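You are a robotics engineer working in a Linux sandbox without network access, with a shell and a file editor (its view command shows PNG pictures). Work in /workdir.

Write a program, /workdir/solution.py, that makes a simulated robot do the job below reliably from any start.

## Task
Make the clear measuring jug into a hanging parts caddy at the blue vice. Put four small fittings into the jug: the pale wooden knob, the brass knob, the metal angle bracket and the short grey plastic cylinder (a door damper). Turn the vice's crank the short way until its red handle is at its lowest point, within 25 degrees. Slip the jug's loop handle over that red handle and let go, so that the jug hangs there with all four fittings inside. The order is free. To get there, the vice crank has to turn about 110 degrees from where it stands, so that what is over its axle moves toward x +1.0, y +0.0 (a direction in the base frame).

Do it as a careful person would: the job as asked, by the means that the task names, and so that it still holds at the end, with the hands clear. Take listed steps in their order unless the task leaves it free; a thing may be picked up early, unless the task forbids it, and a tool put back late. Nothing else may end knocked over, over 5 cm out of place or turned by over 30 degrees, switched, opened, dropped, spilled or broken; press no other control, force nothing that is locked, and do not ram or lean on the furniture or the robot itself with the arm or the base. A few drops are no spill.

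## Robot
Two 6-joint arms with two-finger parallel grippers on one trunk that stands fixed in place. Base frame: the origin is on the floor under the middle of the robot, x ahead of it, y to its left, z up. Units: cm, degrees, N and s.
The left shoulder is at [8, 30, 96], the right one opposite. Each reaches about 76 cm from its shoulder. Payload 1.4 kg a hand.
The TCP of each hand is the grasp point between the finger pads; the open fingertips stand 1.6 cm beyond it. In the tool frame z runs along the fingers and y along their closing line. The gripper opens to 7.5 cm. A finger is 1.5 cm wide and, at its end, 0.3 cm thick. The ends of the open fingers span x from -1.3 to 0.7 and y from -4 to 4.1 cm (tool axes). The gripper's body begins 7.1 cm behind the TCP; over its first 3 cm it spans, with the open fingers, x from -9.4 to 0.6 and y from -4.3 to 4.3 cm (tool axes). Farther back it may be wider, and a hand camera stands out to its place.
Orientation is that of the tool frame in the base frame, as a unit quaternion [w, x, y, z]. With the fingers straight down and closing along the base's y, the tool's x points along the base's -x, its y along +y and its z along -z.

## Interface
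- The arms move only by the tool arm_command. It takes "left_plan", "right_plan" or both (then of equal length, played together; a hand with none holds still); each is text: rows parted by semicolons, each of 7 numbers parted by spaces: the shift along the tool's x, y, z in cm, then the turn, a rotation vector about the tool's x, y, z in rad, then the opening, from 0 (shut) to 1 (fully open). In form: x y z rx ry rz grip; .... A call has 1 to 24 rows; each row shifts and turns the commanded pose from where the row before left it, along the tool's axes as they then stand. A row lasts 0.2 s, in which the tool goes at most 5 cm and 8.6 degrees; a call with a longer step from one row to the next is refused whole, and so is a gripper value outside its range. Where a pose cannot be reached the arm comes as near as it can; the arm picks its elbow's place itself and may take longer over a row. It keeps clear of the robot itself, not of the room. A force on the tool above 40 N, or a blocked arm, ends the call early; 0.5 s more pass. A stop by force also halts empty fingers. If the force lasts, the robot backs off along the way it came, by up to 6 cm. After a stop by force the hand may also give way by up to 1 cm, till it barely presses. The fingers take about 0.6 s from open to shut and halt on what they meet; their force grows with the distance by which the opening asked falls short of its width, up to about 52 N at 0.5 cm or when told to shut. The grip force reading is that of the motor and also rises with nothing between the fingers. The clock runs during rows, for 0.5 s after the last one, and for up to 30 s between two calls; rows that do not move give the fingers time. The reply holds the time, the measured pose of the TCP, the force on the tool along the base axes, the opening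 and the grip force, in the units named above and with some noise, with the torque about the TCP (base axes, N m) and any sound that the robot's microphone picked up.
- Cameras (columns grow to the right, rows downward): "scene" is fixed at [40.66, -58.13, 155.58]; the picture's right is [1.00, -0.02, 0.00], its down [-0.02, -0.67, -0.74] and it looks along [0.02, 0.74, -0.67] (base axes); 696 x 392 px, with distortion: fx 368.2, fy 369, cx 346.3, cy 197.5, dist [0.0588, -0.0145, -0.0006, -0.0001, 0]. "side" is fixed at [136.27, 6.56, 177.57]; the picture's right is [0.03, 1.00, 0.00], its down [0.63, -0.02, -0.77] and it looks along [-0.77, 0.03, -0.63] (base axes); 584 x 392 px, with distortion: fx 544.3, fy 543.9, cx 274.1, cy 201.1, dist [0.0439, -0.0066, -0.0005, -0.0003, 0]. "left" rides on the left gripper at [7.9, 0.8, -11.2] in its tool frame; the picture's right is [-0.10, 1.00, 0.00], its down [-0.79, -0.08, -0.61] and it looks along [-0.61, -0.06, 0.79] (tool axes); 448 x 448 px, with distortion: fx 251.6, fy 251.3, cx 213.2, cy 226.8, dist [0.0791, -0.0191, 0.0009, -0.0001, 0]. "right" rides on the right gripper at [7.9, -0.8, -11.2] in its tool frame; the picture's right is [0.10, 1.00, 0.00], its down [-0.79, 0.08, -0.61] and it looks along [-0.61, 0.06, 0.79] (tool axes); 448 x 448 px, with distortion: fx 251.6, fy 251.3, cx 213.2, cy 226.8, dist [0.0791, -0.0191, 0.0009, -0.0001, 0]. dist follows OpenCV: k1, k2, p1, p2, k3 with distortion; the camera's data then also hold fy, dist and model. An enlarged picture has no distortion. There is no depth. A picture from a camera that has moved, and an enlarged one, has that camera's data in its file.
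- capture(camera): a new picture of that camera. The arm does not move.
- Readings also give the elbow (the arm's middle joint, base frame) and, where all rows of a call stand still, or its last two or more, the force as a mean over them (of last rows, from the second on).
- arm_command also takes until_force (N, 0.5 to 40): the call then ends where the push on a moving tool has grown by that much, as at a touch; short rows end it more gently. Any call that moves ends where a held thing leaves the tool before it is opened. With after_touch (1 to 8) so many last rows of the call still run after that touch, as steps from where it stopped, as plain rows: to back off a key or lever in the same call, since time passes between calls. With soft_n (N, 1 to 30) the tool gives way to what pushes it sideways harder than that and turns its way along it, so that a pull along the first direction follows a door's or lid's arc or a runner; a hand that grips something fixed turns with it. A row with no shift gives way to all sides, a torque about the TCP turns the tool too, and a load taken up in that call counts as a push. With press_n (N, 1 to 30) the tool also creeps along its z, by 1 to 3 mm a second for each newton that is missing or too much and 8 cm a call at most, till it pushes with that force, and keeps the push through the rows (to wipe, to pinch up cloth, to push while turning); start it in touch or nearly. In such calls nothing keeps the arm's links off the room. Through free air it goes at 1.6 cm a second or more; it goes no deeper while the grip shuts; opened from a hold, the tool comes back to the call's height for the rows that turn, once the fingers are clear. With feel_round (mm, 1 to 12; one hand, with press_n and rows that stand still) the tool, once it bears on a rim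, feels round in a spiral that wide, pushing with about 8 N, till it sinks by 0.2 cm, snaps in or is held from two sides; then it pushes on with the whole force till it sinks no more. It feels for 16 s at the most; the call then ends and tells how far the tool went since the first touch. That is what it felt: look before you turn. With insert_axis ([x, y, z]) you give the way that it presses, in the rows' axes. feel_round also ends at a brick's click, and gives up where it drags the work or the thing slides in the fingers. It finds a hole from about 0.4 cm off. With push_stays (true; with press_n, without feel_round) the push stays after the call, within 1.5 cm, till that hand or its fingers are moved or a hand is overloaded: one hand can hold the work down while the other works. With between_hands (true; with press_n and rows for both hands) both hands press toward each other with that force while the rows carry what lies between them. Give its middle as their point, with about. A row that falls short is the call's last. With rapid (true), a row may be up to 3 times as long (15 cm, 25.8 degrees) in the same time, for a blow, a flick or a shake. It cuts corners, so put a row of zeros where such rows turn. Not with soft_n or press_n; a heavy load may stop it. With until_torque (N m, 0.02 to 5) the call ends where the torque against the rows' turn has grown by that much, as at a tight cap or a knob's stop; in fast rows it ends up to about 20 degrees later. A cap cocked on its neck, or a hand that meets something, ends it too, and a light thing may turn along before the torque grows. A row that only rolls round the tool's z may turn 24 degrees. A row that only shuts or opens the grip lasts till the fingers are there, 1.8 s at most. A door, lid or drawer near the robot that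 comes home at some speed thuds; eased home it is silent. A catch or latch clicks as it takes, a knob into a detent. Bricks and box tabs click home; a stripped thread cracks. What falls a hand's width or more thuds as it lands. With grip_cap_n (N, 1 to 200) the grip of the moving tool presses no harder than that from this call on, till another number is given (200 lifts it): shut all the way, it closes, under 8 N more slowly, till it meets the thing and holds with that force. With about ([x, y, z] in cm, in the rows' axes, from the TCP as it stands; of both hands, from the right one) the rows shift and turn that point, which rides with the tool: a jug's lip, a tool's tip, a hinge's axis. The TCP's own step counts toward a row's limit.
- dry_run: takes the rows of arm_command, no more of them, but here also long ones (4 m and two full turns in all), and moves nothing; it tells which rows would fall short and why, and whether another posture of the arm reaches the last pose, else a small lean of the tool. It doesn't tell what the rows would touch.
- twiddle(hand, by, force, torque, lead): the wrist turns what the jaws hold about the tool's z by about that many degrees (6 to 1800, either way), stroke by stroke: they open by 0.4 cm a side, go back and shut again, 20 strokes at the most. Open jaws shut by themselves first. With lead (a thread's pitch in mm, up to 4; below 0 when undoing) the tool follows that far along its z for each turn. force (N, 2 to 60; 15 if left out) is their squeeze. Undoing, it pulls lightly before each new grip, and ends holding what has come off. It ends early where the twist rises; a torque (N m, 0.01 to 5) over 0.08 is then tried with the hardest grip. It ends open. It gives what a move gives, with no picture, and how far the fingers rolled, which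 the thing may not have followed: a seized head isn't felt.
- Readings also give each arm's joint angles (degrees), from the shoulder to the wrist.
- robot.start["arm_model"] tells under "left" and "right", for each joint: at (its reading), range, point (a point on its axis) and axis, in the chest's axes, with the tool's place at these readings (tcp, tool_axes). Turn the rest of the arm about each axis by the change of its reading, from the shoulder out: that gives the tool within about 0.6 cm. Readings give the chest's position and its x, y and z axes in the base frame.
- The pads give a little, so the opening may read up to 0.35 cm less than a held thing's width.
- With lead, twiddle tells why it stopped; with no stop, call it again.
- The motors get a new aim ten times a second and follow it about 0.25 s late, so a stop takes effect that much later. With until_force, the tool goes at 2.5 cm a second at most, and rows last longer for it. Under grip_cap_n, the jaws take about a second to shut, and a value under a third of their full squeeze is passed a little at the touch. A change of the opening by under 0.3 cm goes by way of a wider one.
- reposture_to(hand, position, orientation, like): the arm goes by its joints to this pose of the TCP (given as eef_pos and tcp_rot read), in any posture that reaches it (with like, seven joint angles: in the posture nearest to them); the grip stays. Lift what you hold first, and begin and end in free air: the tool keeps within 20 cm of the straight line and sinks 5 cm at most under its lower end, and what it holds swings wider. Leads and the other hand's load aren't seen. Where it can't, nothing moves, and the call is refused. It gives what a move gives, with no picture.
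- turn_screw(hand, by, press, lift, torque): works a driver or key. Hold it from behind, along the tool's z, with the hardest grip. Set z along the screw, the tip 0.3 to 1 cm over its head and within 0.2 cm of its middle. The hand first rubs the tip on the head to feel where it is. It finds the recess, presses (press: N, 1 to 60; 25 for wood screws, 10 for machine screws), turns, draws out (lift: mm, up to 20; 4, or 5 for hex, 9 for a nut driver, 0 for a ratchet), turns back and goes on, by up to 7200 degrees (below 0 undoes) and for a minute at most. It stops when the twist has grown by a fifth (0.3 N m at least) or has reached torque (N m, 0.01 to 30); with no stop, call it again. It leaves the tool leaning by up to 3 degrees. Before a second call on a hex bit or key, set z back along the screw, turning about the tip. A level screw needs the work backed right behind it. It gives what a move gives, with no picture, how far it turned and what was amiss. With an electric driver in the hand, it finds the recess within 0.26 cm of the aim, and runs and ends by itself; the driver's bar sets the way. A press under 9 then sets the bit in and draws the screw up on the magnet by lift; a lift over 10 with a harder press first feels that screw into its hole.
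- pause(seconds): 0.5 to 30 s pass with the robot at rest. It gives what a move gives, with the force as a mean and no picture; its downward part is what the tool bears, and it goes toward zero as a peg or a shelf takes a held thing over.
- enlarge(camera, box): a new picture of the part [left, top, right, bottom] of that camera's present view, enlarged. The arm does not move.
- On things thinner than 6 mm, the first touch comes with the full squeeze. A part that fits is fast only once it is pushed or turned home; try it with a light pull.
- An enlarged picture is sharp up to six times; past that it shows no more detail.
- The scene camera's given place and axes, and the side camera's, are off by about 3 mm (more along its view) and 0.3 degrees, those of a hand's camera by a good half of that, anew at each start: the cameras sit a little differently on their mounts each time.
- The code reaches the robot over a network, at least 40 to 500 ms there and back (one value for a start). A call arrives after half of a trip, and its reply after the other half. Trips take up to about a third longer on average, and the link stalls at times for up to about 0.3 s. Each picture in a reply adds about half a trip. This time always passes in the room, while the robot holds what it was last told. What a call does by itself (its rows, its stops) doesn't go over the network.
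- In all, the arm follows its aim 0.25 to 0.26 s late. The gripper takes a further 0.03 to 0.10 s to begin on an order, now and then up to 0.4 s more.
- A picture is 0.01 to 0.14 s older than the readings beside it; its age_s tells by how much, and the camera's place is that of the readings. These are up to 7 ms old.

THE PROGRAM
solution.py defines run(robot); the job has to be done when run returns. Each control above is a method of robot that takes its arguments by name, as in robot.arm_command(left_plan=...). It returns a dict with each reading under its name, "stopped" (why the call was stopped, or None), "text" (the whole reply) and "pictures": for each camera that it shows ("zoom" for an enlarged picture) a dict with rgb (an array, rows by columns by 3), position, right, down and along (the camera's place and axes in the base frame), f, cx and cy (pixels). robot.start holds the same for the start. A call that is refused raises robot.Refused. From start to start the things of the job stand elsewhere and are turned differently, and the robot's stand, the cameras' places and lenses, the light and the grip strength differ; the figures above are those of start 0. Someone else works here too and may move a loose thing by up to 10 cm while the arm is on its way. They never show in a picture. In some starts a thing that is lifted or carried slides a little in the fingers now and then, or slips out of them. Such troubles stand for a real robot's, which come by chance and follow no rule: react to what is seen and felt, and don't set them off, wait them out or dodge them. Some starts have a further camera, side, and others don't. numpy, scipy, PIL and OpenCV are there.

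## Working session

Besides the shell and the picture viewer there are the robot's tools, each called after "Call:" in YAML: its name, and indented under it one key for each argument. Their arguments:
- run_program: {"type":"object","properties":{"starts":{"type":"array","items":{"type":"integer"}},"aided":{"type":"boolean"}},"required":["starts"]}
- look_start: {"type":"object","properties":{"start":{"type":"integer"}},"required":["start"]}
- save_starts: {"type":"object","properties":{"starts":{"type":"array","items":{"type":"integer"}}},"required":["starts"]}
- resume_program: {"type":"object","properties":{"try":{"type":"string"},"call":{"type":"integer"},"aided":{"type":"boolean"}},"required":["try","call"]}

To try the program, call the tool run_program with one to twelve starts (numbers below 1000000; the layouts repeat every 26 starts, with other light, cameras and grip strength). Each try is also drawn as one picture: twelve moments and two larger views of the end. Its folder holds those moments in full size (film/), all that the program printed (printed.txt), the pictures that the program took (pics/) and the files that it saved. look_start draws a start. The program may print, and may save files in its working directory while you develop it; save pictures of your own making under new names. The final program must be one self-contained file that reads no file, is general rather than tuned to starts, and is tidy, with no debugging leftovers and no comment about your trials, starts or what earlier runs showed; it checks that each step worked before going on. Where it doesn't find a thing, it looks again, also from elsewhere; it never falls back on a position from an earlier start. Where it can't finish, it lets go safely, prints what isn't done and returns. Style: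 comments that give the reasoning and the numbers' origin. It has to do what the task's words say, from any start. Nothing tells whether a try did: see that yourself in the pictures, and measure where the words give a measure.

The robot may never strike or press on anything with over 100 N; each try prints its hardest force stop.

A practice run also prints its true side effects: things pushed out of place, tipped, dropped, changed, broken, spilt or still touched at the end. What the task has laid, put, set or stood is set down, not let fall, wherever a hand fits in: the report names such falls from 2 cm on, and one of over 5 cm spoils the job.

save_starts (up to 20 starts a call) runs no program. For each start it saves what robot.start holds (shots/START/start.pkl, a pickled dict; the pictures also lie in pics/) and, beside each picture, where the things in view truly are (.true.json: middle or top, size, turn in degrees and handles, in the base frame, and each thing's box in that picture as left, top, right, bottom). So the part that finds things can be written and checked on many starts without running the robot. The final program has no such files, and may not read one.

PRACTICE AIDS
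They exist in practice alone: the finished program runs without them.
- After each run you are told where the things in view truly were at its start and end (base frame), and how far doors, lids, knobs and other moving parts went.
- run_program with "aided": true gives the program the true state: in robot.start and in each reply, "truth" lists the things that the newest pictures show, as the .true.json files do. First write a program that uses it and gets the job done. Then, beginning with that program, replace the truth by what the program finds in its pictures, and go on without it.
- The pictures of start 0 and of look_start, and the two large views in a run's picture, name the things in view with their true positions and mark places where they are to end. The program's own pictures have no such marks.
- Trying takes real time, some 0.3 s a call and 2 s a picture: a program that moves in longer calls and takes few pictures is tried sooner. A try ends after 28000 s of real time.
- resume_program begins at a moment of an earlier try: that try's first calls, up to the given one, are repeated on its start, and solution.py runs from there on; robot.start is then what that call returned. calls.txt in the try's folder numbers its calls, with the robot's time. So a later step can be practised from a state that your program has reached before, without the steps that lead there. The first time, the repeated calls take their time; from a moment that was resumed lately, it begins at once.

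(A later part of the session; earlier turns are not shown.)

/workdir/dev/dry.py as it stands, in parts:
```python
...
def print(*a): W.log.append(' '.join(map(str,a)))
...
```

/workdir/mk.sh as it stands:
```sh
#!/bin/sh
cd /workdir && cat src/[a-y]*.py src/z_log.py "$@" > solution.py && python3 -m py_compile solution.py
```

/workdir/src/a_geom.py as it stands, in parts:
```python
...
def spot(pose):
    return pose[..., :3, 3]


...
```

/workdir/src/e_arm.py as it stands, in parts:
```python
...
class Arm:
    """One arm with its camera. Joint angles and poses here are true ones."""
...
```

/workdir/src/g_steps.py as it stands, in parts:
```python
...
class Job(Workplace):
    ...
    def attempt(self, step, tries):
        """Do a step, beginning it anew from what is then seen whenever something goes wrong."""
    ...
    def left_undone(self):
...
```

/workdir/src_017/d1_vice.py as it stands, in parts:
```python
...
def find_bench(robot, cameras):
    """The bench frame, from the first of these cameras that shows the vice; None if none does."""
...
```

Call:
run_program:
  starts: [67,81,83,84,85,86,87,88,89,90,91,92]
  aided: true

```text
start 67: the program ran to its end; ended at 325 s after 174 calls; force stops 0; side effects: none; picture: runs/019_start67/film.png
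truly, at the start (base frame, cm): door knob middle [48.5, 0.1, 87.3], turned 14.0 degrees; measuring jug middle [55.1, 35.9, 93.2], turned 59.0 degrees; angle bracket middle [47.9, 8.1, 88.0], turned 131.0 degrees; door damper middle [55.6, 15.1, 86.7], turned 3.0 degrees; door knob middle [53.3, 19.8, 87.3], turned 130.0 degrees; vice crank middle [62.4, -15.1, 91.7], turned to 70.0 degrees (shut -900.0, open 1350.0); vice jaw middle [61.0, -6.1, 95.4], slid to 0.16 (shut -2.0, open 3.0)
truly, at the end (base frame, cm): door knob middle [63.9, -14.9, 72.4], turned -151.0 degrees; measuring jug middle [60.4, -17.1, 77.4], turned -9.0 degrees; angle bracket middle [62.8, -18.2, 72.2], turned 125.0 degrees; door damper middle [63.3, -16.6, 71.4], turned 125.0 degrees; door knob middle [61.5, -18.1, 70.4], turned 125.0 degrees; vice crank middle [61.1, -15.1, 89.7], turned to 176.2 degrees (shut -900.0, open 1350.0)
truly, parts that move: vice crank turns from -900 (shut) to 1350 (open) degrees: 70 at the start, 70 to 176.2 on the way, 176.2 at the end; vice jaw slides from -20 (shut) to 30 (open) mm: 1.6 at the start, 1.6 to 3.9 on the way, 3.9 at the end; handle drawer slides from 0 (shut) to 400 (open) mm: 0 at the start, 0 to 0 on the way, 0 at the end; borer switch slides from 0 (shut) to 14 (open) mm: 0 at the start, 0 to 0 on the way, 0 at the end; edging drawer slides from 0 (shut) to 400 (open) mm: 0 at the start, 0 to 0 on the way, 0 at the end
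325 Done.

start 81: the program ran to its end; ended at 386 s after 199 calls; force stops 0; side effects: none; picture: runs/019_start81/film.png
truly, at the start (base frame, cm): door knob middle [46.0, 3.5, 87.3], turned 73.0 degrees; measuring jug middle [57.3, 27.8, 93.2], turned -115.0 degrees; angle bracket middle [42.9, 9.6, 88.0], turned -29.0 degrees; door damper middle [43.9, 15.3, 86.7], turned -180.0 degrees; door knob middle [43.5, 20.1, 87.3], turned 90.0 degrees; vice crank middle [57.4, -10.1, 91.7], turned to 70.0 degrees (shut -900.0, open 1350.0); vice jaw middle [56.0, -1.1, 95.4], slid to 0.16 (shut -2.0, open 3.0)
truly, at the end (base frame, cm): door knob middle [59.0, -10.9, 72.4], turned -69.0 degrees; measuring jug middle [56.0, -11.4, 77.5], turned -5.0 degrees; angle bracket middle [55.5, -12.1, 72.0], turned 106.0 degrees; door damper middle [57.7, -11.0, 70.2], turned -88.0 degrees; door knob middle [58.9, -13.7, 72.0], turned 174.0 degrees; vice crank middle [56.2, -10.1, 89.7], turned to 171.7 degrees (shut -900.0, open 1350.0)
truly, parts that move: vice crank turns from -900 (shut) to 1350 (open) degrees: 70 at the start, 70 to 171.9 on the way, 171.7 at the end; vice jaw slides from -20 (shut) to 30 (open) mm: 1.6 at the start, 1.6 to 3.8 on the way, 3.8 at the end; handle drawer slides from 0 (shut) to 400 (open) mm: 0 at the start, 0 to 0 on the way, 0 at the end; borer switch slides from 0 (shut) to 14 (open) mm: 0 at the start, 0 to 0 on the way, 0 at the end
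386 Done.

start 83: the program ran to its end; ended at 378 s after 185 calls; force stops 0; side effects: none; picture: runs/019_start83/film.png
truly, at the start (base frame, cm): door knob middle [49.6, 6.0, 87.3], turned 90.0 degrees; measuring jug middle [65.3, 33.5, 93.2], turned 15.0 degrees; angle bracket middle [51.3, 12.1, 88.0], turned 73.0 degrees; door damper middle [50.0, 16.7, 86.7], turned -180.0 degrees; door knob middle [49.6, 21.5, 87.3], turned 90.0 degrees; vice crank middle [62.4, -5.1, 91.7], turned to 70.0 degrees (shut -900.0, open 1350.0); vice jaw middle [61.0, 3.9, 95.4], slid to 0.16 (shut -2.0, open 3.0); bar handle middle [70.3, 22.0, 69.5], turned 33.0 degrees; bar handle middle [70.2, 13.4, 69.5], turned 3.0 degrees
truly, at the end (base frame, cm): door knob middle [64.7, -7.3, 73.3], turned -142.0 degrees; measuring jug middle [60.9, -6.8, 77.4], turned -2.0 degrees; angle bracket middle [62.9, -8.7, 72.9], turned 80.0 degrees; door damper middle [63.3, -7.0, 72.3], turned 88.0 degrees; door knob middle [62.2, -6.6, 70.4], turned 104.0 degrees; vice crank middle [61.2, -5.1, 89.7], turned to 173.3 degrees (shut -900.0, open 1350.0)
truly, parts that move: vice crank turns from -900 (shut) to 1350 (open) degrees: 70 at the start, 70 to 173.3 on the way, 173.3 at the end; vice jaw slides from -20 (shut) to 30 (open) mm: 1.6 at the start, 1.6 to 3.9 on the way, 3.9 at the end; handle drawer slides from 0 (shut) to 400 (open) mm: 0 at the start, 0 to 0 on the way, 0 at the end; borer switch slides from 0 (shut) to 14 (open) mm: 0 at the start, 0 to 0 on the way, 0 at the end
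378 Done.

start 84: the program ran to its end; ended at 380 s after 205 calls; force stops 0; side effects: none; picture: runs/019_start84/film.png
truly, at the start (base frame, cm): door knob middle [41.5, 35.9, 87.3], turned 57.0 degrees; measuring jug middle [52.9, 65.9, 93.2], turned -139.0 degrees; angle bracket middle [39.0, 46.4, 88.0], turned 90.0 degrees; door damper middle [40.1, 51.9, 86.7], turned 178.0 degrees; door knob middle [38.5, 56.4, 87.3], turned 90.0 degrees; vice crank middle [52.4, 24.9, 91.7], turned to 70.0 degrees (shut -900.0, open 1350.0); vice jaw middle [51.0, 33.9, 95.4], slid to 0.16 (shut -2.0, open 3.0)
truly, at the end (base frame, cm): door knob middle [51.8, 20.1, 71.6], turned -12.0 degrees; measuring jug middle [50.0, 23.0, 77.4], turned 1.0 degrees; angle bracket middle [54.4, 22.2, 74.3], turned 69.0 degrees; door damper middle [52.7, 22.7, 71.1], turned 17.0 degrees; door knob middle [52.2, 25.3, 71.3], turned -54.0 degrees; vice crank middle [51.0, 24.9, 89.7], turned to 181.9 degrees (shut -900.0, open 1350.0); vice jaw middle [51.0, 34.1, 95.4], slid to 0.4 (shut -2.0, open 3.0)
truly, parts that move: vice crank turns from -900 (shut) to 1350 (open) degrees: 70 at the start, 70 to 184 on the way, 181.9 at the end; vice jaw slides from -20 (shut) to 30 (open) mm: 1.6 at the start, 1.6 to 4.1 on the way, 4 at the end; handle drawer slides from 0 (shut) to 400 (open) mm: 0 at the start, 0 to 0 on the way, 0 at the end; borer switch slides from 0 (shut) to 14 (open) mm: 0 at the start, 0 to 0 on the way, 0 at the end
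380 Done.

start 85: the program ran to its end; ended at 404 s after 204 calls; force stops 0; side effects: none; picture: runs/019_start85/film.png
truly, at the start (base frame, cm): door knob middle [44.9, 1.0, 87.3], turned 90.0 degrees; measuring jug middle [52.4, 31.7, 93.2], turned -123.0 degrees; angle bracket middle [43.6, 6.7, 88.0], turned -133.0 degrees; door damper middle [45.3, 11.7, 86.7], turned -180.0 degrees; door knob middle [45.6, 17.8, 87.3], turned 7.0 degrees; vice crank middle [57.4, -10.1, 91.7], turned to 70.0 degrees (shut -900.0, open 1350.0); vice jaw middle [56.0, -1.1, 95.4], slid to 0.16 (shut -2.0, open 3.0)
truly, at the end (base frame, cm): door knob middle [56.6, -11.2, 70.8], turned -49.0 degrees; measuring jug middle [55.8, -11.9, 77.4], turned -8.0 degrees; angle bracket middle [57.2, -11.0, 71.4], turned 172.0 degrees; door damper middle [58.2, -14.6, 71.3], turned -47.0 degrees; door knob middle [59.0, -13.0, 73.4], turned -97.0 degrees; vice crank middle [56.2, -10.1, 89.7], turned to 173.6 degrees (shut -900.0, open 1350.0)
truly, parts that move: vice crank turns from -900 (shut) to 1350 (open) degrees: 70 at the start, 70 to 173.6 on the way, 173.6 at the end; vice jaw slides from -20 (shut) to 30 (open) mm: 1.6 at the start, 1.6 to 3.9 on the way, 3.9 at the end; handle drawer slides from 0 (shut) to 400 (open) mm: 0 at the start, 0 to 0 on the way, 0 at the end; borer switch slides from 0 (shut) to 14 (open) mm: 0 at the start, 0 to 0 on the way, 0 at the end
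404 Done.

start 86: the program ran to its end; ended at 379 s after 201 calls; force stops 0; side effects: none; picture: runs/019_start86/film.png
truly, at the start (base frame, cm): door knob middle [48.1, -14.3, 87.3], turned -165.0 degrees; measuring jug middle [56.0, 25.9, 93.2], turned -71.0 degrees; angle bracket middle [48.0, -3.5, 88.0], turned -74.0 degrees; door damper middle [48.9, 1.0, 86.7], turned -180.0 degrees; door knob middle [48.5, 5.8, 87.3], turned 90.0 degrees; vice crank middle [62.4, -25.1, 91.7], turned to 70.0 degrees (shut -900.0, open 1350.0); vice jaw middle [61.0, -16.1, 95.4], slid to 0.16 (shut -2.0, open 3.0)
truly, at the end (base frame, cm): door knob middle [63.1, -23.3, 71.9], turned 64.0 degrees; measuring jug middle [60.7, -26.4, 77.4], turned 1.0 degrees; angle bracket middle [61.1, -25.2, 71.7], turned 55.0 degrees; door damper middle [64.8, -26.2, 72.7], turned 83.0 degrees; door knob middle [62.9, -28.3, 71.2], turned 52.0 degrees; vice crank middle [61.1, -25.1, 89.7], turned to 175.0 degrees (shut -900.0, open 1350.0); vice jaw middle [61.0, -15.9, 95.4], slid to 0.39 (shut -2.0, open 3.0)
truly, parts that move: vice crank turns from -900 (shut) to 1350 (open) degrees: 70 at the start, 70 to 175 on the way, 175 at the end; vice jaw slides from -20 (shut) to 30 (open) mm: 1.6 at the start, 1.6 to 3.9 on the way, 3.9 at the end; handle drawer slides from 0 (shut) to 400 (open) mm: 0 at the start, 0 to 0 on the way, 0 at the end; borer switch slides from 0 (shut) to 14 (open) mm: 0 at the start, 0 to 0 on the way, 0 at the end
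379 Done.

start 87: the program ran to its end; ended at 366 s after 178 calls; force stops 0; side effects: none; picture: runs/019_start87/film.png
truly, at the start (base frame, cm): door knob middle [41.9, 1.9, 87.3], turned 139.0 degrees; measuring jug middle [49.7, 39.9, 93.2], turned -59.0 degrees; angle bracket middle [45.7, 11.2, 88.0], turned 160.0 degrees; door damper middle [43.9, 15.7, 86.7], turned -180.0 degrees; door knob middle [48.9, 21.8, 87.3], turned 66.0 degrees; vice crank middle [57.4, -10.1, 91.7], turned to 70.0 degrees (shut -900.0, open 1350.0); vice jaw middle [56.0, -1.1, 95.4], slid to 0.16 (shut -2.0, open 3.0); bar handle middle [65.3, 17.0, 69.5], turned 33.0 degrees
truly, at the end (base frame, cm): door knob middle [58.8, -14.7, 72.9], turned 136.0 degrees; measuring jug middle [55.6, -11.7, 77.5], turned -9.0 degrees; angle bracket middle [57.2, -10.3, 71.8], turned 173.0 degrees; door damper middle [57.2, -13.4, 70.5], turned -73.0 degrees; door knob middle [59.6, -12.1, 73.5], turned 142.0 degrees; vice crank middle [56.2, -10.1, 89.7], turned to 172.9 degrees (shut -900.0, open 1350.0)
truly, parts that move: vice crank turns from -900 (shut) to 1350 (open) degrees: 70 at the start, 70 to 174.1 on the way, 172.9 at the end; vice jaw slides from -20 (shut) to 30 (open) mm: 1.6 at the start, 1.6 to 3.9 on the way, 3.8 at the end; handle drawer slides from 0 (shut) to 400 (open) mm: 0 at the start, 0 to 0 on the way, 0 at the end; borer switch slides from 0 (shut) to 14 (open) mm: 0 at the start, 0 to 0 on the way, 0 at the end
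366 Done.

start 88: the program ran to its end; ended at 396 s after 210 calls; force stops 0; side effects: none; picture: runs/019_start88/film.png
truly, at the start (base frame, cm): door knob middle [46.8, 11.9, 87.3], turned 74.0 degrees; measuring jug middle [58.6, 39.7, 93.2], turned -73.0 degrees; angle bracket middle [50.3, 17.8, 88.0], turned 40.0 degrees; door damper middle [48.9, 22.5, 86.7], turned -180.0 degrees; door knob middle [58.2, 25.9, 87.3], turned -57.0 degrees; vice crank middle [62.4, -5.1, 91.7], turned to 70.0 degrees (shut -900.0, open 1350.0); vice jaw middle [61.0, 3.9, 95.4], slid to 0.16 (shut -2.0, open 3.0)
truly, at the end (base frame, cm): door knob middle [63.7, -10.2, 72.3], turned -144.0 degrees; measuring jug middle [60.7, -7.2, 77.4], turned 0.0 degrees; angle bracket middle [65.4, -8.0, 74.8], turned 53.0 degrees; door damper middle [63.6, -7.6, 71.3], turned -127.0 degrees; door knob middle [62.6, -5.8, 70.9], turned -42.0 degrees; vice crank middle [61.1, -5.1, 89.7], turned to 176.2 degrees (shut -900.0, open 1350.0)
truly, parts that move: vice crank turns from -900 (shut) to 1350 (open) degrees: 70 at the start, 70 to 176.5 on the way, 176.2 at the end; vice jaw slides from -20 (shut) to 30 (open) mm: 1.6 at the start, 1.6 to 3.9 on the way, 3.9 at the end; handle drawer slides from 0 (shut) to 400 (open) mm: 0 at the start, 0 to 0 on the way, 0 at the end; borer switch slides from 0 (shut) to 14 (open) mm: 0 at the start, 0 to 0 on the way, 0 at the end; edging drawer slides from 0 (shut) to 400 (open) mm: 0 at the start, 0 to 0 on the way, 0 at the end
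396 Done.

start 89: the program ran to its end; ended at 372 s after 209 calls; force stops 0; side effects: none; picture: runs/019_start89/film.png
truly, at the start (base frame, cm): door knob middle [51.1, -4.5, 87.3], turned 167.0 degrees; measuring jug middle [59.5, 28.2, 93.2], turned 162.0 degrees; angle bracket middle [49.0, 5.5, 88.0], turned 90.0 degrees; door damper middle [54.8, 15.7, 86.7], turned -174.0 degrees; door knob middle [48.1, 10.5, 87.3], turned -178.0 degrees; vice crank middle [62.4, -15.1, 91.7], turned to 70.0 degrees (shut -900.0, open 1350.0); vice jaw middle [61.0, -6.1, 95.4], slid to 0.16 (shut -2.0, open 3.0); bar handle middle [70.3, 12.0, 69.5], turned 33.0 degrees
truly, at the end (base frame, cm): door knob middle [63.0, -20.2, 71.6], turned -70.0 degrees; measuring jug middle [61.0, -17.1, 77.4], turned -11.0 degrees; angle bracket middle [63.0, -15.7, 71.6], turned 168.0 degrees; door damper middle [63.9, -16.9, 71.7], turned -50.0 degrees; door knob middle [62.1, -17.8, 70.1], turned 113.0 degrees; vice crank middle [61.1, -15.1, 89.7], turned to 176.1 degrees (shut -900.0, open 1350.0)
truly, parts that move: vice crank turns from -900 (shut) to 1350 (open) degrees: 70 at the start, 70 to 176.1 on the way, 176.1 at the end; vice jaw slides from -20 (shut) to 30 (open) mm: 1.6 at the start, 1.6 to 3.9 on the way, 3.9 at the end; handle drawer slides from 0 (shut) to 400 (open) mm: 0 at the start, 0 to 0 on the way, 0 at the end; borer switch slides from 0 (shut) to 14 (open) mm: 0 at the start, 0 to 0 on the way, 0 at the end; edging drawer slides from 0 (shut) to 400 (open) mm: 0 at the start, 0 to 0 on the way, 0 at the end
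372 Done.

start 90: the program ran to its end; ended at 403 s after 212 calls; force stops 0; side effects: none; picture: runs/019_start90/film.png
truly, at the start (base frame, cm): door knob middle [50.2, 7.5, 87.3], turned -64.0 degrees; measuring jug middle [60.8, 34.7, 93.2], turned -64.0 degrees; angle bracket middle [48.2, 16.2, 88.0], turned -48.0 degrees; door damper middle [48.9, 21.3, 86.7], turned -180.0 degrees; door knob middle [47.7, 26.9, 87.3], turned -42.0 degrees; vice crank middle [62.4, -5.1, 91.7], turned to 70.0 degrees (shut -900.0, open 1350.0); vice jaw middle [61.0, 3.9, 95.4], slid to 0.16 (shut -2.0, open 3.0)
truly, at the end (base frame, cm): door knob middle [64.3, -10.4, 72.7], turned -99.0 degrees; measuring jug middle [60.9, -7.1, 77.4], turned -1.0 degrees; angle bracket middle [62.4, -7.8, 71.5], turned 15.0 degrees; door damper middle [62.8, -7.9, 72.1], turned -91.0 degrees; door knob middle [62.4, -5.0, 70.7], turned -21.0 degrees; vice crank middle [61.1, -5.1, 89.7], turned to 174.7 degrees (shut -900.0, open 1350.0)
truly, parts that move: vice crank turns from -900 (shut) to 1350 (open) degrees: 70 at the start, 70 to 174.7 on the way, 174.7 at the end; vice jaw slides from -20 (shut) to 30 (open) mm: 1.6 at the start, 1.6 to 3.9 on the way, 3.9 at the end; handle drawer slides from 0 (shut) to 400 (open) mm: 0 at the start, 0 to 0 on the way, 0 at the end; borer switch slides from 0 (shut) to 14 (open) mm: 0 at the start, 0 to 0 on the way, 0 at the end
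402 Done.

start 91: the program ran to its end; ended at 349 s after 188 calls; force stops 0; side effects: none; picture: runs/019_start91/film.png
truly, at the start (base frame, cm): door knob middle [36.2, 45.9, 87.3], turned 17.0 degrees; measuring jug middle [36.9, 80.2, 93.2], turned 107.0 degrees; angle bracket middle [34.8, 57.1, 88.0], turned 169.0 degrees; door damper middle [43.3, 65.9, 86.7], turned -166.0 degrees; door knob middle [33.5, 66.5, 87.3], turned 90.0 degrees; vice crank middle [47.4, 34.9, 91.7], turned to 70.0 degrees (shut -900.0, open 1350.0); vice jaw middle [46.0, 43.9, 95.4], slid to 0.16 (shut -2.0, open 3.0)
truly, at the end (base frame, cm): door knob middle [48.2, 36.2, 73.4], turned -14.0 degrees; measuring jug middle [44.8, 33.1, 77.5], turned 7.0 degrees; angle bracket middle [47.4, 34.7, 70.9], turned -24.0 degrees; door damper middle [47.3, 32.1, 72.4], turned -140.0 degrees; door knob middle [48.9, 31.0, 73.2], turned 82.0 degrees; vice crank middle [46.1, 34.9, 89.7], turned to 176.8 degrees (shut -900.0, open 1350.0); vice jaw middle [46.0, 44.1, 95.4], slid to 0.39 (shut -2.0, open 3.0)
truly, parts that move: vice crank turns from -900 (shut) to 1350 (open) degrees: 70 at the start, 70 to 177.8 on the way, 176.8 at the end; vice jaw slides from -20 (shut) to 30 (open) mm: 1.6 at the start, 1.6 to 4 on the way, 3.9 at the end; handle drawer slides from 0 (shut) to 400 (open) mm: 0 at the start, 0 to 0 on the way, 0 at the end; borer switch slides from 0 (shut) to 14 (open) mm: 0 at the start, 0 to 0 on the way, 0 at the end; edging drawer slides from 0 (shut) to 400 (open) mm: 0 at the start, 0 to 0 on the way, 0 at the end
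349 Done.

start 92: the program ran to its end; ended at 390 s after 179 calls; force stops 0; side effects: none; picture: runs/019_start92/film.png
truly, at the start (base frame, cm): door knob middle [50.6, 8.1, 87.3], turned 1.0 degrees; measuring jug middle [61.1, 38.2, 93.2], turned -4.0 degrees; angle bracket middle [49.5, 14.0, 88.0], turned -97.0 degrees; door damper middle [48.9, 19.7, 86.7], turned -180.0 degrees; door knob middle [48.5, 23.6, 87.3], turned -172.0 degrees; vice crank middle [62.4, -5.1, 91.7], turned to 70.0 degrees (shut -900.0, open 1350.0); vice jaw middle [61.0, 3.9, 95.4], slid to 0.16 (shut -2.0, open 3.0); bar handle middle [70.3, 22.0, 69.5], turned 33.0 degrees
truly, at the end (base frame, cm): door knob middle [61.2, -6.6, 70.7], turned -1.0 degrees; measuring jug middle [60.7, -6.7, 77.4], turned -4.0 degrees; angle bracket middle [62.5, -3.3, 71.3], turned 79.0 degrees; door damper middle [63.2, -7.4, 71.6], turned -136.0 degrees; door knob middle [63.7, -9.6, 72.3], turned -98.0 degrees; vice crank middle [61.1, -5.1, 89.7], turned to 176.2 degrees (shut -900.0, open 1350.0)
truly, parts that move: vice crank turns from -900 (shut) to 1350 (open) degrees: 70 at the start, 70 to 178.1 on the way, 176.2 at the end; vice jaw slides from -20 (shut) to 30 (open) mm: 1.6 at the start, 1.6 to 4 on the way, 3.9 at the end; handle drawer slides from 0 (shut) to 400 (open) mm: 0 at the start, 0 to 0 on the way, 0 at the end; borer switch slides from 0 (shut) to 14 (open) mm: 0 at the start, 0 to 0 on the way, 0 at the end
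389 Done.
```

```bash
cd /workdir && awk '$0 ~ /19[4-9]\.|20[0-2]\./' runs/018_start67/calls.txt | cut -c1-140 | head; head -5 runs/018_start67/calls.txt | cut -c1-200; cat > dev/z_resume.py <<'E'
def _run(robot):
    start=dict(robot.start,pictures={})
    for c in ('scene','side','left','right'):
        try: start['pictures'].update(robot.capture(camera=c)['pictures'])
        except robot.Refused: pass
    robot.start=start
    arms=[Arm(robot,'left'),Arm(robot,'right')]
    job=Job(robot,arms,find_bench(robot,('scene','side')))
    job.crank,job.turned,job.filled=175,True,{'first knob','second knob','bracket'}
    g=job.fitting_grip
    def grip(arm,f):
        r=g(arm,f);print('grip',f.name,spot(f.pose),r[0],r[2],r[3]);return r
    job.fitting_grip=grip
    job.attempt(job.fill,4);print(job.left_undone())
E
./mk.sh dev/z_resume.py
```

```text
105 194.1 s arm_command
106 196.7 s arm_command
107 197.5 s arm_command
108 197.5 s enlarge
109 201.6 s arm_command
110 202.4 s arm_command
111 202.4 s enlarge
1 0.1 s enlarge
2 0.7 s enlarge
3 3.9 s arm_command
4 7.3 s arm_command
5 9.4 s arm_command
```

Call:
resume_program:
  try: "018_start67"
  call: 107
  aided: true

```text
start 67: the program ran to its end; ended at 264 s after 42 calls; force stops 0; side effects: none; picture: runs/020_start67/film.png
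truly, at the start (base frame, cm): door knob middle [48.5, 0.1, 87.3], turned 14.0 degrees; measuring jug middle [55.1, 35.9, 93.2], turned 59.0 degrees; angle bracket middle [47.9, 8.1, 88.0], turned 131.0 degrees; door damper middle [55.6, 15.1, 86.7], turned 3.0 degrees; door knob middle [53.3, 19.8, 87.3], turned 130.0 degrees; vice crank middle [62.4, -15.1, 91.7], turned to 70.0 degrees (shut -900.0, open 1350.0); vice jaw middle [61.0, -6.1, 95.4], slid to 0.16 (shut -2.0, open 3.0)
truly, at the end (base frame, cm): door knob middle [57.1, 32.7, 88.4], turned 108.0 degrees; measuring jug middle [55.1, 35.9, 93.2], turned 59.0 degrees; angle bracket middle [52.2, 36.2, 88.7], turned -133.0 degrees; door damper middle [54.2, 35.4, 89.4], turned 26.0 degrees; door knob middle [55.0, 34.3, 87.7], turned -146.0 degrees; vice crank middle [61.1, -15.1, 89.7], turned to 174.3 degrees (shut -900.0, open 1350.0); vice jaw middle [61.0, -5.9, 95.4], slid to 0.39 (shut -2.0, open 3.0)
truly, parts that move: vice crank turns from -900 (shut) to 1350 (open) degrees: 70 at the start, 70 to 174.3 on the way, 174.3 at the end; vice jaw slides from -20 (shut) to 30 (open) mm: 1.6 at the start, 1.6 to 3.9 on the way, 3.9 at the end; handle drawer slides from 0 (shut) to 400 (open) mm: 0 at the start, 0 to 0 on the way, 0 at the end; borer switch slides from 0 (shut) to 14 (open) mm: 0 at the start, 0 to 0 on the way, 0 at the end; edging drawer slides from 0 (shut) to 400 (open) mm: 0 at the start, 0 to 0 on the way, 0 at the end
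218 grip damper [ 1.53 26.93  0.  ] -5.10345221625434 2.5 1.6
264 ['the jug is not seen to hang on the crank']
```

```bash
cd /workdir && rm -rf src_019 && cp -r src src_019 && cat src/[a-y]*.py > solution.py && python3 -m py_compile solution.py && wc solution.py && awk 'length>110' solution.py; grep -nE "truth|pickle|open\(|debug|TODO|start [0-9]|trial|earlier run" solution.py; cat src/c_view.py src/d1_vice.py
```

```text
 2059 12395 99709 solution.py
# ---------------------------------------------------------------- pictures

DIRECTIONS = 16                         # edge directions told apart in a coarse search
CHANCE = 0.45                           # an edge less sure than this speaks against a fit


def camera_pose(picture):
    """Where the picture says that it was taken from, in the base frame."""
    pose = shift(*picture["position"])
    axes = np.array([picture["right"], picture["down"], picture["along"]]).T
    pose[:3, :3] = Rotation.from_matrix(axes).as_matrix()
    return pose


class View:
    """An undistorted picture with the place of its camera."""

    FAINTEST = 0.03                     # a smaller step in tone may be grain

    def __init__(self, picture, camera):
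        self.camera, self.focal = camera, picture["f"]
        self.centre = np.array([picture["cx"], picture["cy"]])
        self.rgb = cv2.GaussianBlur(picture["rgb"].astype(np.float32), (0, 0), 0.8)
        red, green, blue = cv2.split(self.rgb)
        total = red + green + blue + 30
        # Log brightness and two colour ratios: steps in these hardly depend on the light.
        self.tones = np.dstack([np.log(total), 2.5 * (red - blue) / total,
                                2.5 * (2 * green - red - blue) / total])
        self.free = np.zeros(total.shape, np.uint8)
        self.free[3:-3, 3:-3] = 1
        self.ridges = {}
        self.calibrated = False

    @property
    def eye(self):
        return spot(self.camera)

    def pixels(self, points):
        local = (points - self.eye) @ self.camera[:3, :3]
        return self.centre + self.focal * local[..., :2] / local[..., 2:].clip(0.5)

    def scale(self, point):
        """Pixels per cm at a point."""
        return self.focal / max((point - self.eye) @ self.camera[:3, Z], 5)

    def slack(self, point, play):
        """Whole pixels that make up play cm at a point."""
        return int(np.clip(round(play * self.scale(point)), 1, 8))

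    def reaches(self, point, *plays):
        """Search ranges in pixels for edges that may lie so many cm off."""
        return [int(np.clip(round(play * self.scale(point)), 3, 20)) for play in plays]

    def cover(self, bodies, margin):
        """Mask of the pixels that convex bodies (each as points) take up."""
        mask = np.zeros_like(self.free)
        for points in bodies:
            corners = self.pixels(points).clip(-9000, 9000).round().astype(np.int32)
            cv2.fillConvexPoly(mask, cv2.convexHull(corners), 1)
        return cv2.dilate(mask, np.ones((2 * margin + 1,) * 2)) > 0

    def cells(self, pixels):
        """Index of the nearest pixels; what lies outside goes to the border, which is not free."""
        rows, columns = self.free.shape
        whole = (pixels + 0.5).astype(np.int32)
        return whole[..., 1].clip(0, rows - 1), whole[..., 0].clip(0, columns - 1)

    def sees(self, points):
        return self.free[self.cells(self.pixels(points))] > 0

    def normals(self, points, ways):
        """Picture directions across edges that run through points along ways."""
        run = unit(self.pixels(points + 0.01 * ways) - self.pixels(points))
        return np.stack([-run[..., 1], run[..., 0]], -1)

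    def contrast(self, step):
        return length(step)

    def edge_maps(self, slack):
        """For each direction, how sure an edge within slack pixels is, from 0 to 1."""
        if slack not in self.ridges:
            gx, gy = (np.atleast_3d(cv2.Sobel(self.tones, -1, *order, scale=0.25))
                      for order in ((1, 0), (0, 1)))
            grain = max(2.5 * np.median(length(gx)), self.FAINTEST)
            disc = cv2.getStructuringElement(cv2.MORPH_ELLIPSE, (2 * slack + 1,) * 2)
            maps = []
            for angle in np.arange(DIRECTIONS) * 2 * np.pi / DIRECTIONS:
                c, s = math.cos(angle), math.sin(angle)
                step = (self.contrast(gx * c + gy * s) - 1.5 * length(gy * c - gx * s)).clip(0) ** 2
                sure = cv2.dilate(step / (step + grain ** 2), disc)
                maps.append(cv2.GaussianBlur(sure, (0, 0), 0.4 + slack / 2))
            self.ridges[slack] = np.array(maps)
        return self.ridges[slack]

    def evidence(self, points, normals, slack):
        """How strongly the picture speaks for edges (... x n x 3); what it can't show counts 0."""
        cells = self.cells(self.pixels(points))
        direction = np.round(heading(normals) * DIRECTIONS / 360).astype(int) % DIRECTIONS
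        return ((self.edge_maps(slack)[(direction, *cells)] - CHANCE) * self.free[cells]).sum(-1)

    def merits(self, edges, poses, slack):
        """Evidence for a model at poses that are all much like the middle one."""
        pose = poses[len(poses) // 2]
        points, ways = edges(spot(inv(pose) @ self.camera))
        return self.evidence(carry(poses, points), self.normals(carry(pose, points), rotate(pose, ways)),
                             slack)

    def nearest_edges(self, pixels, normals, reach):
        """Offset to the best edge along each normal, and a weight for its strength."""
        offsets = np.arange(-reach - 1, reach + 2)
        line = pixels[:, None] + offsets[:, None] * normals[:, None]
        sideways = (normals[:, ::-1] * [1, -1])[:, None]
        profile = sum(cv2.remap(self.tones, (line + k * sideways).astype(np.float32), None,
                                cv2.INTER_LINEAR, borderMode=cv2.BORDER_REPLICATE)
                      for k in (-1.5, 0, 1.5)) / 3
        step = self.contrast(np.atleast_3d(profile[:, 2:] - profile[:, :-2])) / self.FAINTEST
        before, step, after, offsets = step[:, :-2], step[:, 1:-1], step[:, 2:], offsets[2:-2]
        peak = step * ((step >= before) & (step >= after))
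        merit = peak / (peak + 4) * np.exp(-(offsets / reach) ** 2)
        best = np.arange(len(pixels)), merit.argmax(1)
        bend = np.minimum(before + after - 2 * step, -1e-6)[best]
        fraction = ((before - after)[best] / (2 * bend)).clip(-0.5, 0.5)
        return offsets[best[1]] + fraction, ((peak[best] - 1) / 3).clip(0, 1)


class HazeView(View):
    """A view in which only the edges of clear plastic count.

    Each layer of it lightens the darkest colour of what lies behind, so an
    edge has to rise toward the thing. That tells faint edges from wood grain.
    """

    FAINTEST = 0.015

    def __init__(self, view):
        vars(self).update(vars(view), tones=np.log(view.rgb.min(-1) + 10), ridges={})

    def contrast(self, step):
        return step[..., 0].clip(0)


class GreyView(View):
    """A view of clear plastic against any ground.

    Before the pale floor it may lighten or darken, but it always takes some of
    the warm colour out; an edge that gets warmer toward the thing is not its own.
    """

    FAINTEST = 0.012

    def __init__(self, view):
        red, _, blue = cv2.split(np.log(view.rgb + 10))
        vars(self).update(vars(view), tones=np.dstack([0.6 * view.tones[..., 0], 1.5 * (blue - red)]),
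                          ridges={})

    def contrast(self, step):
        lighter, cooler = step[..., 0], step[..., 1]
        return (np.hypot(lighter, cooler.clip(0)) + 1.5 * cooler.clip(None, 0)).clip(0)


def align(views, edges, place, spread, reaches, start=None):
    """Fit a model's edges to those in the views.

    edges(eye) gives the model's edges in its own frame, place(x) its pose for
    the unknowns x, and spread their covariance about zero. The search range in
    pixels narrows through reaches. Returns x, the information that the pictures
    gave on it, and the share of the edges in sight that were met.
    """
    x = np.zeros(len(spread)) if start is None else np.array(start, float)
    prior = inv(spread)
    for reach in reaches:
        pose, matches = place(x), []
        for view in views:
            own, ways = edges(spot(inv(pose) @ view.camera))
            shown = view.sees(carry(pose, own))
            if shown.sum() > 8:
                points, ways = carry(pose, own[shown]), rotate(pose, ways[shown])
                pixels, normals = view.pixels(points), view.normals(points, ways)
                offsets, weights = view.nearest_edges(pixels, normals, reach)
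                targets = pixels + offsets[:, None] * normals
                matches.append((view, own[shown], targets, normals, weights))
        if not matches:
            return x, np.zeros_like(prior), 0.0

        def misses(x):
            return np.concatenate([((view.pixels(carry(place(x), own)) - targets) * normals).sum(1)
                                   for view, own, targets, normals, _ in matches])

        strength = np.concatenate([match[-1] for match in matches])
        noise, slope = max(reach / 4, 0.7), derivative(misses, x)
        for _ in range(4):
            miss = misses(x)
            # Neighbouring points share their errors, so eight count as one.
            weight = strength / (noise ** 2 + miss ** 2) / 8
            information = slope.T @ (slope * weight[:, None])
            x = x - np.linalg.solve(information + prior, slope.T @ (weight * miss) + prior @ x)
    return x, information, float(np.mean(strength * (np.abs(misses(x)) < 0.4 * reach)))


def unhidden(edges, pose, screens):
    """The edges of a model near pose, less those behind screens."""
    def seen(eye):
        points, ways = edges(eye)
        free = ~hidden(carry(pose, points), spot(pose @ shift(*eye)), screens)
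        return points[free], ways[free]
    return seen


def vice_edges(eye):
    """Edges of the vice without its crank, and of the bench corner under it."""
    points, ways = outline(VICE + BOLTS + [BENCH_TOP], eye, 0.6)
    near = (points[:, X] < BENCH_BACK) & (points[:, Y] < 50)
    return points[near], ways[near]


# ---------------------------------------------------------------- finding the vice

def blueness(view):
    return (-view.tones[..., 1] / 0.3).clip(0, 1)


def redness(view):
    """The peg is as poor in green as in blue, unlike the wood around it."""
    return ((-view.tones[..., 2] - 0.25) / 0.3).clip(0, 1)


def peg_points(angle):
    """Points along the peg's axis (... x 6 x 3)."""
    return peg_spot(np.asarray(angle)[..., None], np.linspace(PEG_TIP + 0.8, PEG_ROOT - 0.8, 6))


def vice_guesses(view):
    """Places in the base frame where a blue body with a red peg fits the picture, best first."""
    inside = np.concatenate([(s.points[::len(s.points) // 8] + 0.6 * s.points.mean(0)) / 1.6
                             for s in VICE[:4]])
    around = chain([[-12, 0, 0], [-12, 30, 0], [12, 30, 0], [12, 0, 0]], 4)
    x, y, yaw = grid(np.arange(25, 95, 2), np.arange(-60, 70, 2), np.arange(0, 360, 15))
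    poses = shift(z=BENCH_HEIGHT) @ stand(x, y, yaw)

    def mean(picture, points):
        smooth = cv2.GaussianBlur(picture * view.free, (0, 0), view.focal / 200)
        return smooth[view.cells(view.pixels(carry(poses, points)))].mean(1)

    merit = (mean(blueness(view), inside) - mean(blueness(view), around)
             + mean(redness(view), peg_points(CRANK_START)))
    guesses = []
    for _ in range(4):
        best = merit.argmax()
        guesses.append(poses[best])
        merit[(np.hypot(x - x[best], y - y[best]) < 8) & (np.abs(wrap(yaw - yaw[best])) < 50)] = -9
    return guesses


def fit_vice(view, guess):
    """Refine a guess at the vice's pose on its edges; returns the pose and the fit's quality."""
    steps, fits = np.arange(-5, 5.1, 0.4), []
    x, y = grid(steps, steps)
    for yaw in range(-18, 19, 4):
        pose = guess @ shift(y=12) @ turn(Z, yaw) @ shift(y=-12)
        poses = pose @ shift(x, y)
        merit = view.merits(vice_edges, poses, view.slack(spot(guess), 0.3))
        fits.append((merit.max(), poses[merit.argmax()]))
    coarse = max(fits, key=lambda fit: fit[0])[1]

    def place(x):
        return coarse @ stand(*x[:3]) @ shift(z=x[3])

    x, _, quality = align([view], vice_edges, place, np.diag([1, 1, 4, 0.3]) ** 2, (10, 8, 6, 4, 3))
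    return place(x), quality


def enlarged(robot, camera, middle=None, radius=None, wide=None):
    """Picture of a camera's whole view, or of a ball that the view wide shows."""
    rows, columns = robot.start["pictures"][camera]["rgb"].shape[:2]
    size = np.array([columns, rows])
    low, high = np.zeros(2), size
    if wide is not None:
        # An enlarged picture keeps the camera's shape and gains nothing past six times.
        half = size * np.clip(radius * wide.scale(middle) / rows, 1 / 12, 1 / 2)
        centre = wide.pixels(middle).clip(half, size - half)
        low, high = centre - half, centre + half
    return robot.enlarge(camera=camera, box=[int(v) for v in (*low, *high)])["pictures"]["zoom"]


def find_vice(robot, camera):
    """The bench frame in the base frame, or None if this camera does not show the vice."""
    picture = enlarged(robot, camera)
    wide = View(picture, camera_pose(picture))
    best, best_quality = None, 0.45
    for guess in vice_guesses(wide):
        picture = enlarged(robot, camera, spot(guess @ shift(0, 10, 5)), 20, wide)
        pose, quality = fit_vice(View(picture, camera_pose(picture)), guess)
        if quality > best_quality:
            best, best_quality = pose, quality
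        if quality > 0.65:
            break
    return best


def find_bench(robot, cameras):
    """The bench frame, from the first of these cameras that shows the vice; None if none does."""
    for camera in cameras:
        bench = find_vice(robot, camera) if camera in robot.start["pictures"] else None
        if bench is not None:
            return bench
    return None


def crank_angle(view, near=None):
    """The crank's angle as a view shows it, or None; the view is then made true at the crank."""
    if near is None:
        angles = np.arange(CRANK_START - 40, 270, 3)
        points = peg_points(angles)
        red = cv2.GaussianBlur(redness(view) * view.free, (0, 0), 0.4 * view.scale(points[0, 0]))
        red = red[view.cells(view.pixels(points))].mean(1)
        if red.max() < 0.4:
            return None
        near = angles[red.argmax()]
    parts = [Solid(part) for part in CRANK_PARTS]
    edges = unhidden(lambda eye: outline(parts, eye, 0.25), crank_pose(near), VICE)
    x, information, quality = align(
        [view], edges, lambda x: shift(*x[:3]) @ crank_pose(near + x[3]), np.diag([0.25] * 3 + [6]) ** 2,
        view.reaches(spot(crank_pose(0)), 0.9, 0.6, 0.4, 0.25, 0.2))
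    if quality < 0.5 or information[3, 3] < 0.3:
        return None
    view.camera = shift(*-x[:3]) @ view.camera
    return near + x[3]
```

```bash
cd /workdir && cat src/d2_things.py
```

```text
# ---------------------------------------------------------------- finding the jug

BALL = np.concatenate([lathe(Z, (math.cos(a), math.sin(a)), sides=12) for a in np.linspace(-1.3, 1.3, 7)])
SECTION = HANDLE_DEPTH / 2 * BALL + np.sign(BALL.round(3)) * [0, (HANDLE_WIDTH - HANDLE_DEPTH) / 2, 0]
HANDLE_PARTS = [Solid(np.r_[a + SECTION, b + SECTION]) for a, b in zip(HANDLE, HANDLE[1:])]


def circle(angles, radius, height):
    """Points and directions on a circle round the z axis."""
    frames = turn(Z, angles)
    return spot(frames @ shift(radius, 0, height)), frames[..., :3, Y]


def wall_edges(eyes):
    """Rim, the foot's near side and both flanks of the jug, for eyes (... x 3) in its frame."""
    cone = JUG_FOOT + (JUG_RIM - JUG_FOOT) * eyes[..., Z:] / JUG_HEIGHT
    flank = np.degrees(np.arccos((cone / length(eyes[..., :2])[..., None]).clip(-0.9, 0.9)))
    heights = np.r_[np.full(48, JUG_HEIGHT), np.zeros(20), np.repeat(np.linspace(0.6, 13.4, 18), 2)]
    angles = np.concatenate([np.arange(48) * 7.5 + 0 * flank, np.linspace(-1, 1, 20) * flank,
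                             np.tile([1, -1], 18) * flank], -1)
    points, ways = circle(heading(eyes)[..., None] + angles, jug_radius(heights), heights)
    ways[..., 68:, :] = unit(points[..., 68:, :] - [0, 0, -JUG_FOOT * JUG_HEIGHT / (JUG_RIM - JUG_FOOT)])
    inward = np.where(heights[:, None] == JUG_HEIGHT, [0, 0, -1], [0, 0, 2] - points * [1, 1, 0])
    return points, clockwise(points, ways, eyes[..., None, :], inward)


def handle_edges(eye):
    """Edges that tell how the jug is turned: those of the handle and the spout's lip."""
    points, ways = outline(HANDLE_PARTS, eye, 0.5)
    outside = length(points[:, :2]) > JUG_RIM + 0.2
    lip = circle(180 + SPOUT[:, 0], JUG_RIM + SPOUT[:, 1], JUG_HEIGHT)[0]
    along = clockwise(lip, unit(np.gradient(lip, axis=0)), eye, [0.4, 0, -1])
    return np.r_[points[outside], lip], np.r_[ways[outside], along]


def jug_edges(eye):
    points, ways = wall_edges(eye)
    plain = (np.abs(heading(points)) < 180 - SPOUT[-1, 0]) | (points[:, Z] < JUG_HEIGHT - 4)
    return tuple(np.r_[a[plain], b] for a, b in zip((points, ways), handle_edges(eye)))


def fit_standing_jug(view, place):
    """Pose and quality of the fit to a jug that stands near place; the camera's height may be off."""
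    def pose(x):
        return place @ stand(*x[:3]) @ shift(z=x[3])

    reaches = view.reaches(spot(place @ shift(z=JUG_HEIGHT)), 0.7, 0.5, 0.3, 0.25)
    x, _, quality = align([view], jug_edges, pose, np.diag([0.6, 0.6, 4, 0.3]) ** 2, reaches)
    return place @ stand(*x[:3]), quality


def locate_jug(view):
    """The standing jug's pose, or None; and whether the view settles which way its handle points."""
    view = HazeView(view)
    xs, ys = np.arange(BENCH_FRONT + 2, BENCH_BACK - 3, 0.5), np.arange(14, BENCH_WALL - 4, 0.5)
    places = shift(*grid(xs, ys))
    points, ways = wall_edges(view.eye - spot(places))
    points = carry(places, points)
    slack = view.slack(points.mean((0, 1)), 0.25)
    place = places[view.evidence(points, view.normals(points, ways), slack).argmax()]
    x = align([view], wall_edges, lambda x: place @ shift(*x), np.diag([0.6, 0.6]) ** 2, (8, 5, 4))[0]
    yaws = np.arange(0, 360, 4)
    poses = place @ stand(*x, yaws)
    merit = np.array([view.merits(handle_edges, pose[None], slack)[0] for pose in poses])
    rival = merit[np.abs(wrap(yaws - yaws[merit.argmax()])) > 20].max()
    pose, quality = fit_standing_jug(view, poses[merit.argmax()])
    shown = view.sees(carry(pose, jug_edges(spot(inv(pose) @ view.camera))[0])).mean()
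    if quality < 0.5 or shown < 0.45:
        return None, False
    return pose, merit.max() > max(rival, 2) + 7


def relocate_jug(view, believed):
    """The pose of a jug that stands within 1.5 cm of where it is believed to, or None."""
    view, steps = HazeView(view), np.linspace(-1.5, 1.5, 13)
    offsets = shift(*grid(steps, steps, [-0.4, 0, 0.4]))
    slack = view.slack(spot(believed @ shift(z=JUG_HEIGHT)), 0.2)
    merit = view.merits(jug_edges, offsets @ believed, slack)
    # Before the pale wall the jug hardly shows, so it takes clear evidence to call it moved.
    best = offsets[(merit - 3 * length(spot(offsets)) ** 2).argmax()] @ believed
    pose, quality = fit_standing_jug(view, best @ shift(z=-best[Z, 3]))
    return pose if quality > 0.45 else None


def track_jug(views, believed, pivot, screens):
    """The pose of a jug that is held or hung at pivot and may have swung about it, or None."""
    views, spread = [GreyView(view) for view in views], np.array([0.5, 0.5, 0.5, 7, 10, 7])

    def place(x):
        x = np.moveaxis(x, -1, 0)
        return pivot @ shift(*x[:3]) @ turn(X, x[3]) @ turn(Y, x[4]) @ turn(Z, x[5]) @ inv(pivot) @ believed

    # Each round tries variations of the best poses of the one before, and asks for a closer fit.
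    best, samples = np.zeros(6), RANDOM.normal(0, spread, (5000, 6))
    for play, scatter in ((0.5, 0.3), (0.35, 0.2), (0.25, 0.1), (0.15, 0)):
        edges, poses = unhidden(jug_edges, place(best), screens), place(samples)
        merit = -((samples / spread) ** 2).sum(1)
        for view in views:
            points, ways = edges(spot(inv(place(best)) @ view.camera))
            points, ways = carry(poses, points), rotate(poses, ways)
            merit += view.evidence(points, view.normals(points, ways), view.slack(spot(believed), play))
        top = samples[np.argsort(-merit)[:30]]
        varied = RANDOM.normal(top, scatter * spread, (50, *top.shape))
        best, samples = top[0], np.r_[top, varied.reshape(-1, 6)]
    edges = unhidden(jug_edges, place(best), screens)
    x, _, quality = align(views, edges, place, np.diag(spread ** 2), (6, 5, 4, 3, 3), best)
    return place(x) if quality > 0.42 else None


# ---------------------------------------------------------------- finding the fittings

def busy_spots(view, jug):
    """Places on the bench where a view shows more than its plain top, busiest first."""
    xs, ys = np.arange(BENCH_FRONT, BENCH_BACK, 0.5), np.arange(BENCH_END, BENCH_WALL, 0.5)
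    points = np.stack(grid(xs, ys, [0.7]), 1)
    top = box(BENCH_FRONT + 0.5, BENCH_BACK, BENCH_END + 0.5, BENCH_WALL, 0, 0)
    screens = [s.points for s in VICE] + [carry(jug, s.points) for s in HANDLE_PARTS]
    screens.append(carry(jug, lathe(Z, (JUG_FOOT, 0), (JUG_RIM, JUG_HEIGHT))))
    plain = view.cover([top], 0) & ~view.cover(screens, 3) & (view.free > 0)
    steps = [length(cv2.Sobel(view.tones, -1, *order, scale=0.25)) for order in ((1, 0), (0, 1))]
    busy = cv2.blur((np.hypot(*steps) - 0.05).clip(0, 0.15) * plain, (5, 5))
    busy = busy[view.cells(view.pixels(points))] * view.sees(points)
    busy = cv2.GaussianBlur(busy.reshape(len(xs), -1), (0, 0), 2.5).ravel()
    # From farther than 45 cm a fitting takes up too few pixels to be told.
    busy[length(points - view.eye) > 45] = 0
    spots = []
    while len(spots) < 10 and busy.max() > 0.003:
        spots.append(points[busy.argmax()])
        busy[length(points - spots[-1]) < 3.5] = 0
    return spots


def fit_fitting(view, rest, middle, radius):
    """The best pose of a resting shape near a point, and the share of its outline that is met."""
    def whole(eye):
        return outline(rest.solids, eye, 0.25)

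    steps, fits = np.arange(-radius, radius + 0.1, 0.3), []
    places = shift(*grid(middle[X] + steps, middle[Y] + steps))
    for yaw in range(0, rest.symmetry, 10):
        poses = places @ turn(Z, yaw)
        edges = unhidden(whole, poses[len(poses) // 2], VICE[:4])
        merit = view.merits(edges, poses, view.slack(middle, 0.15))
        fits.append((merit.max(), poses[merit.argmax()]))
    coarse = max(fits, key=lambda fit: fit[0])[1]
    edges, eye = unhidden(whole, coarse, VICE[:4]), spot(inv(coarse) @ view.camera)
    x, _, quality = align([view], edges, lambda x: coarse @ stand(*x), np.diag([0.4, 0.4, 8]) ** 2,
                          view.reaches(middle, 0.5, 0.35, 0.25, 0.2))
    shown = view.sees(carry(coarse, edges(eye)[0])).sum() / len(whole(eye)[0])
    return coarse @ stand(*x), quality * min(shown + 0.15, 1)


def locate_fittings(view, wanted, jug, taken, fits, least):
    """The wanted fittings, away from the taken places, by their best fits that exceed least.

    This view's fits (share, rest, pose) are added to those of earlier views.
    """
    found, taken = {}, list(taken)

    def vacant(point):
        return (length(point - spot(jug)) > JUG_FOOT + 0.5
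                and all(length((point - other)[:2]) > 2.2 for other in taken))

    def possible(rest, pose):
        # Its footprint, at half the height of the vice's base, must be clear of the vice.
        points = carry(pose, np.r_[rest.balls[:, :3], [[0, 0, 0]]]) * [1, 1, 0] + [0, 0, 0.85]
        on_bench = pose[X, 3] > BENCH_FRONT and pose[Y, 3] > BENCH_END
        return on_bench and vacant(spot(pose)) and min(s.distance(points).min() for s in VICE) > -0.5

    spots = busy_spots(view, jug)
    # The rarer rests easily fit on borrowed edges, so they come second and have to do better.
    for kinds, handicap in ((slice(0, 1), 0), (slice(1, None), 0.05)):
        rests = {rest for name in wanted if name not in found for rest in RESTS[name][kinds]}
        for middle, rest in itertools.product(filter(vacant, spots), rests):
            pose, share = fit_fitting(view, rest, middle, 2.4)
            fits.append((share - handicap, rest, pose))
        for share, rest, pose in sorted(fits, key=lambda fit: -fit[0]):
            names = [name for name in wanted if name not in found and rest in RESTS[name]]
            if share > least and names and possible(rest, pose):
                found[names[0]] = Fitting(names[0], rest, pose)
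                taken.append(spot(pose))
    return found
```

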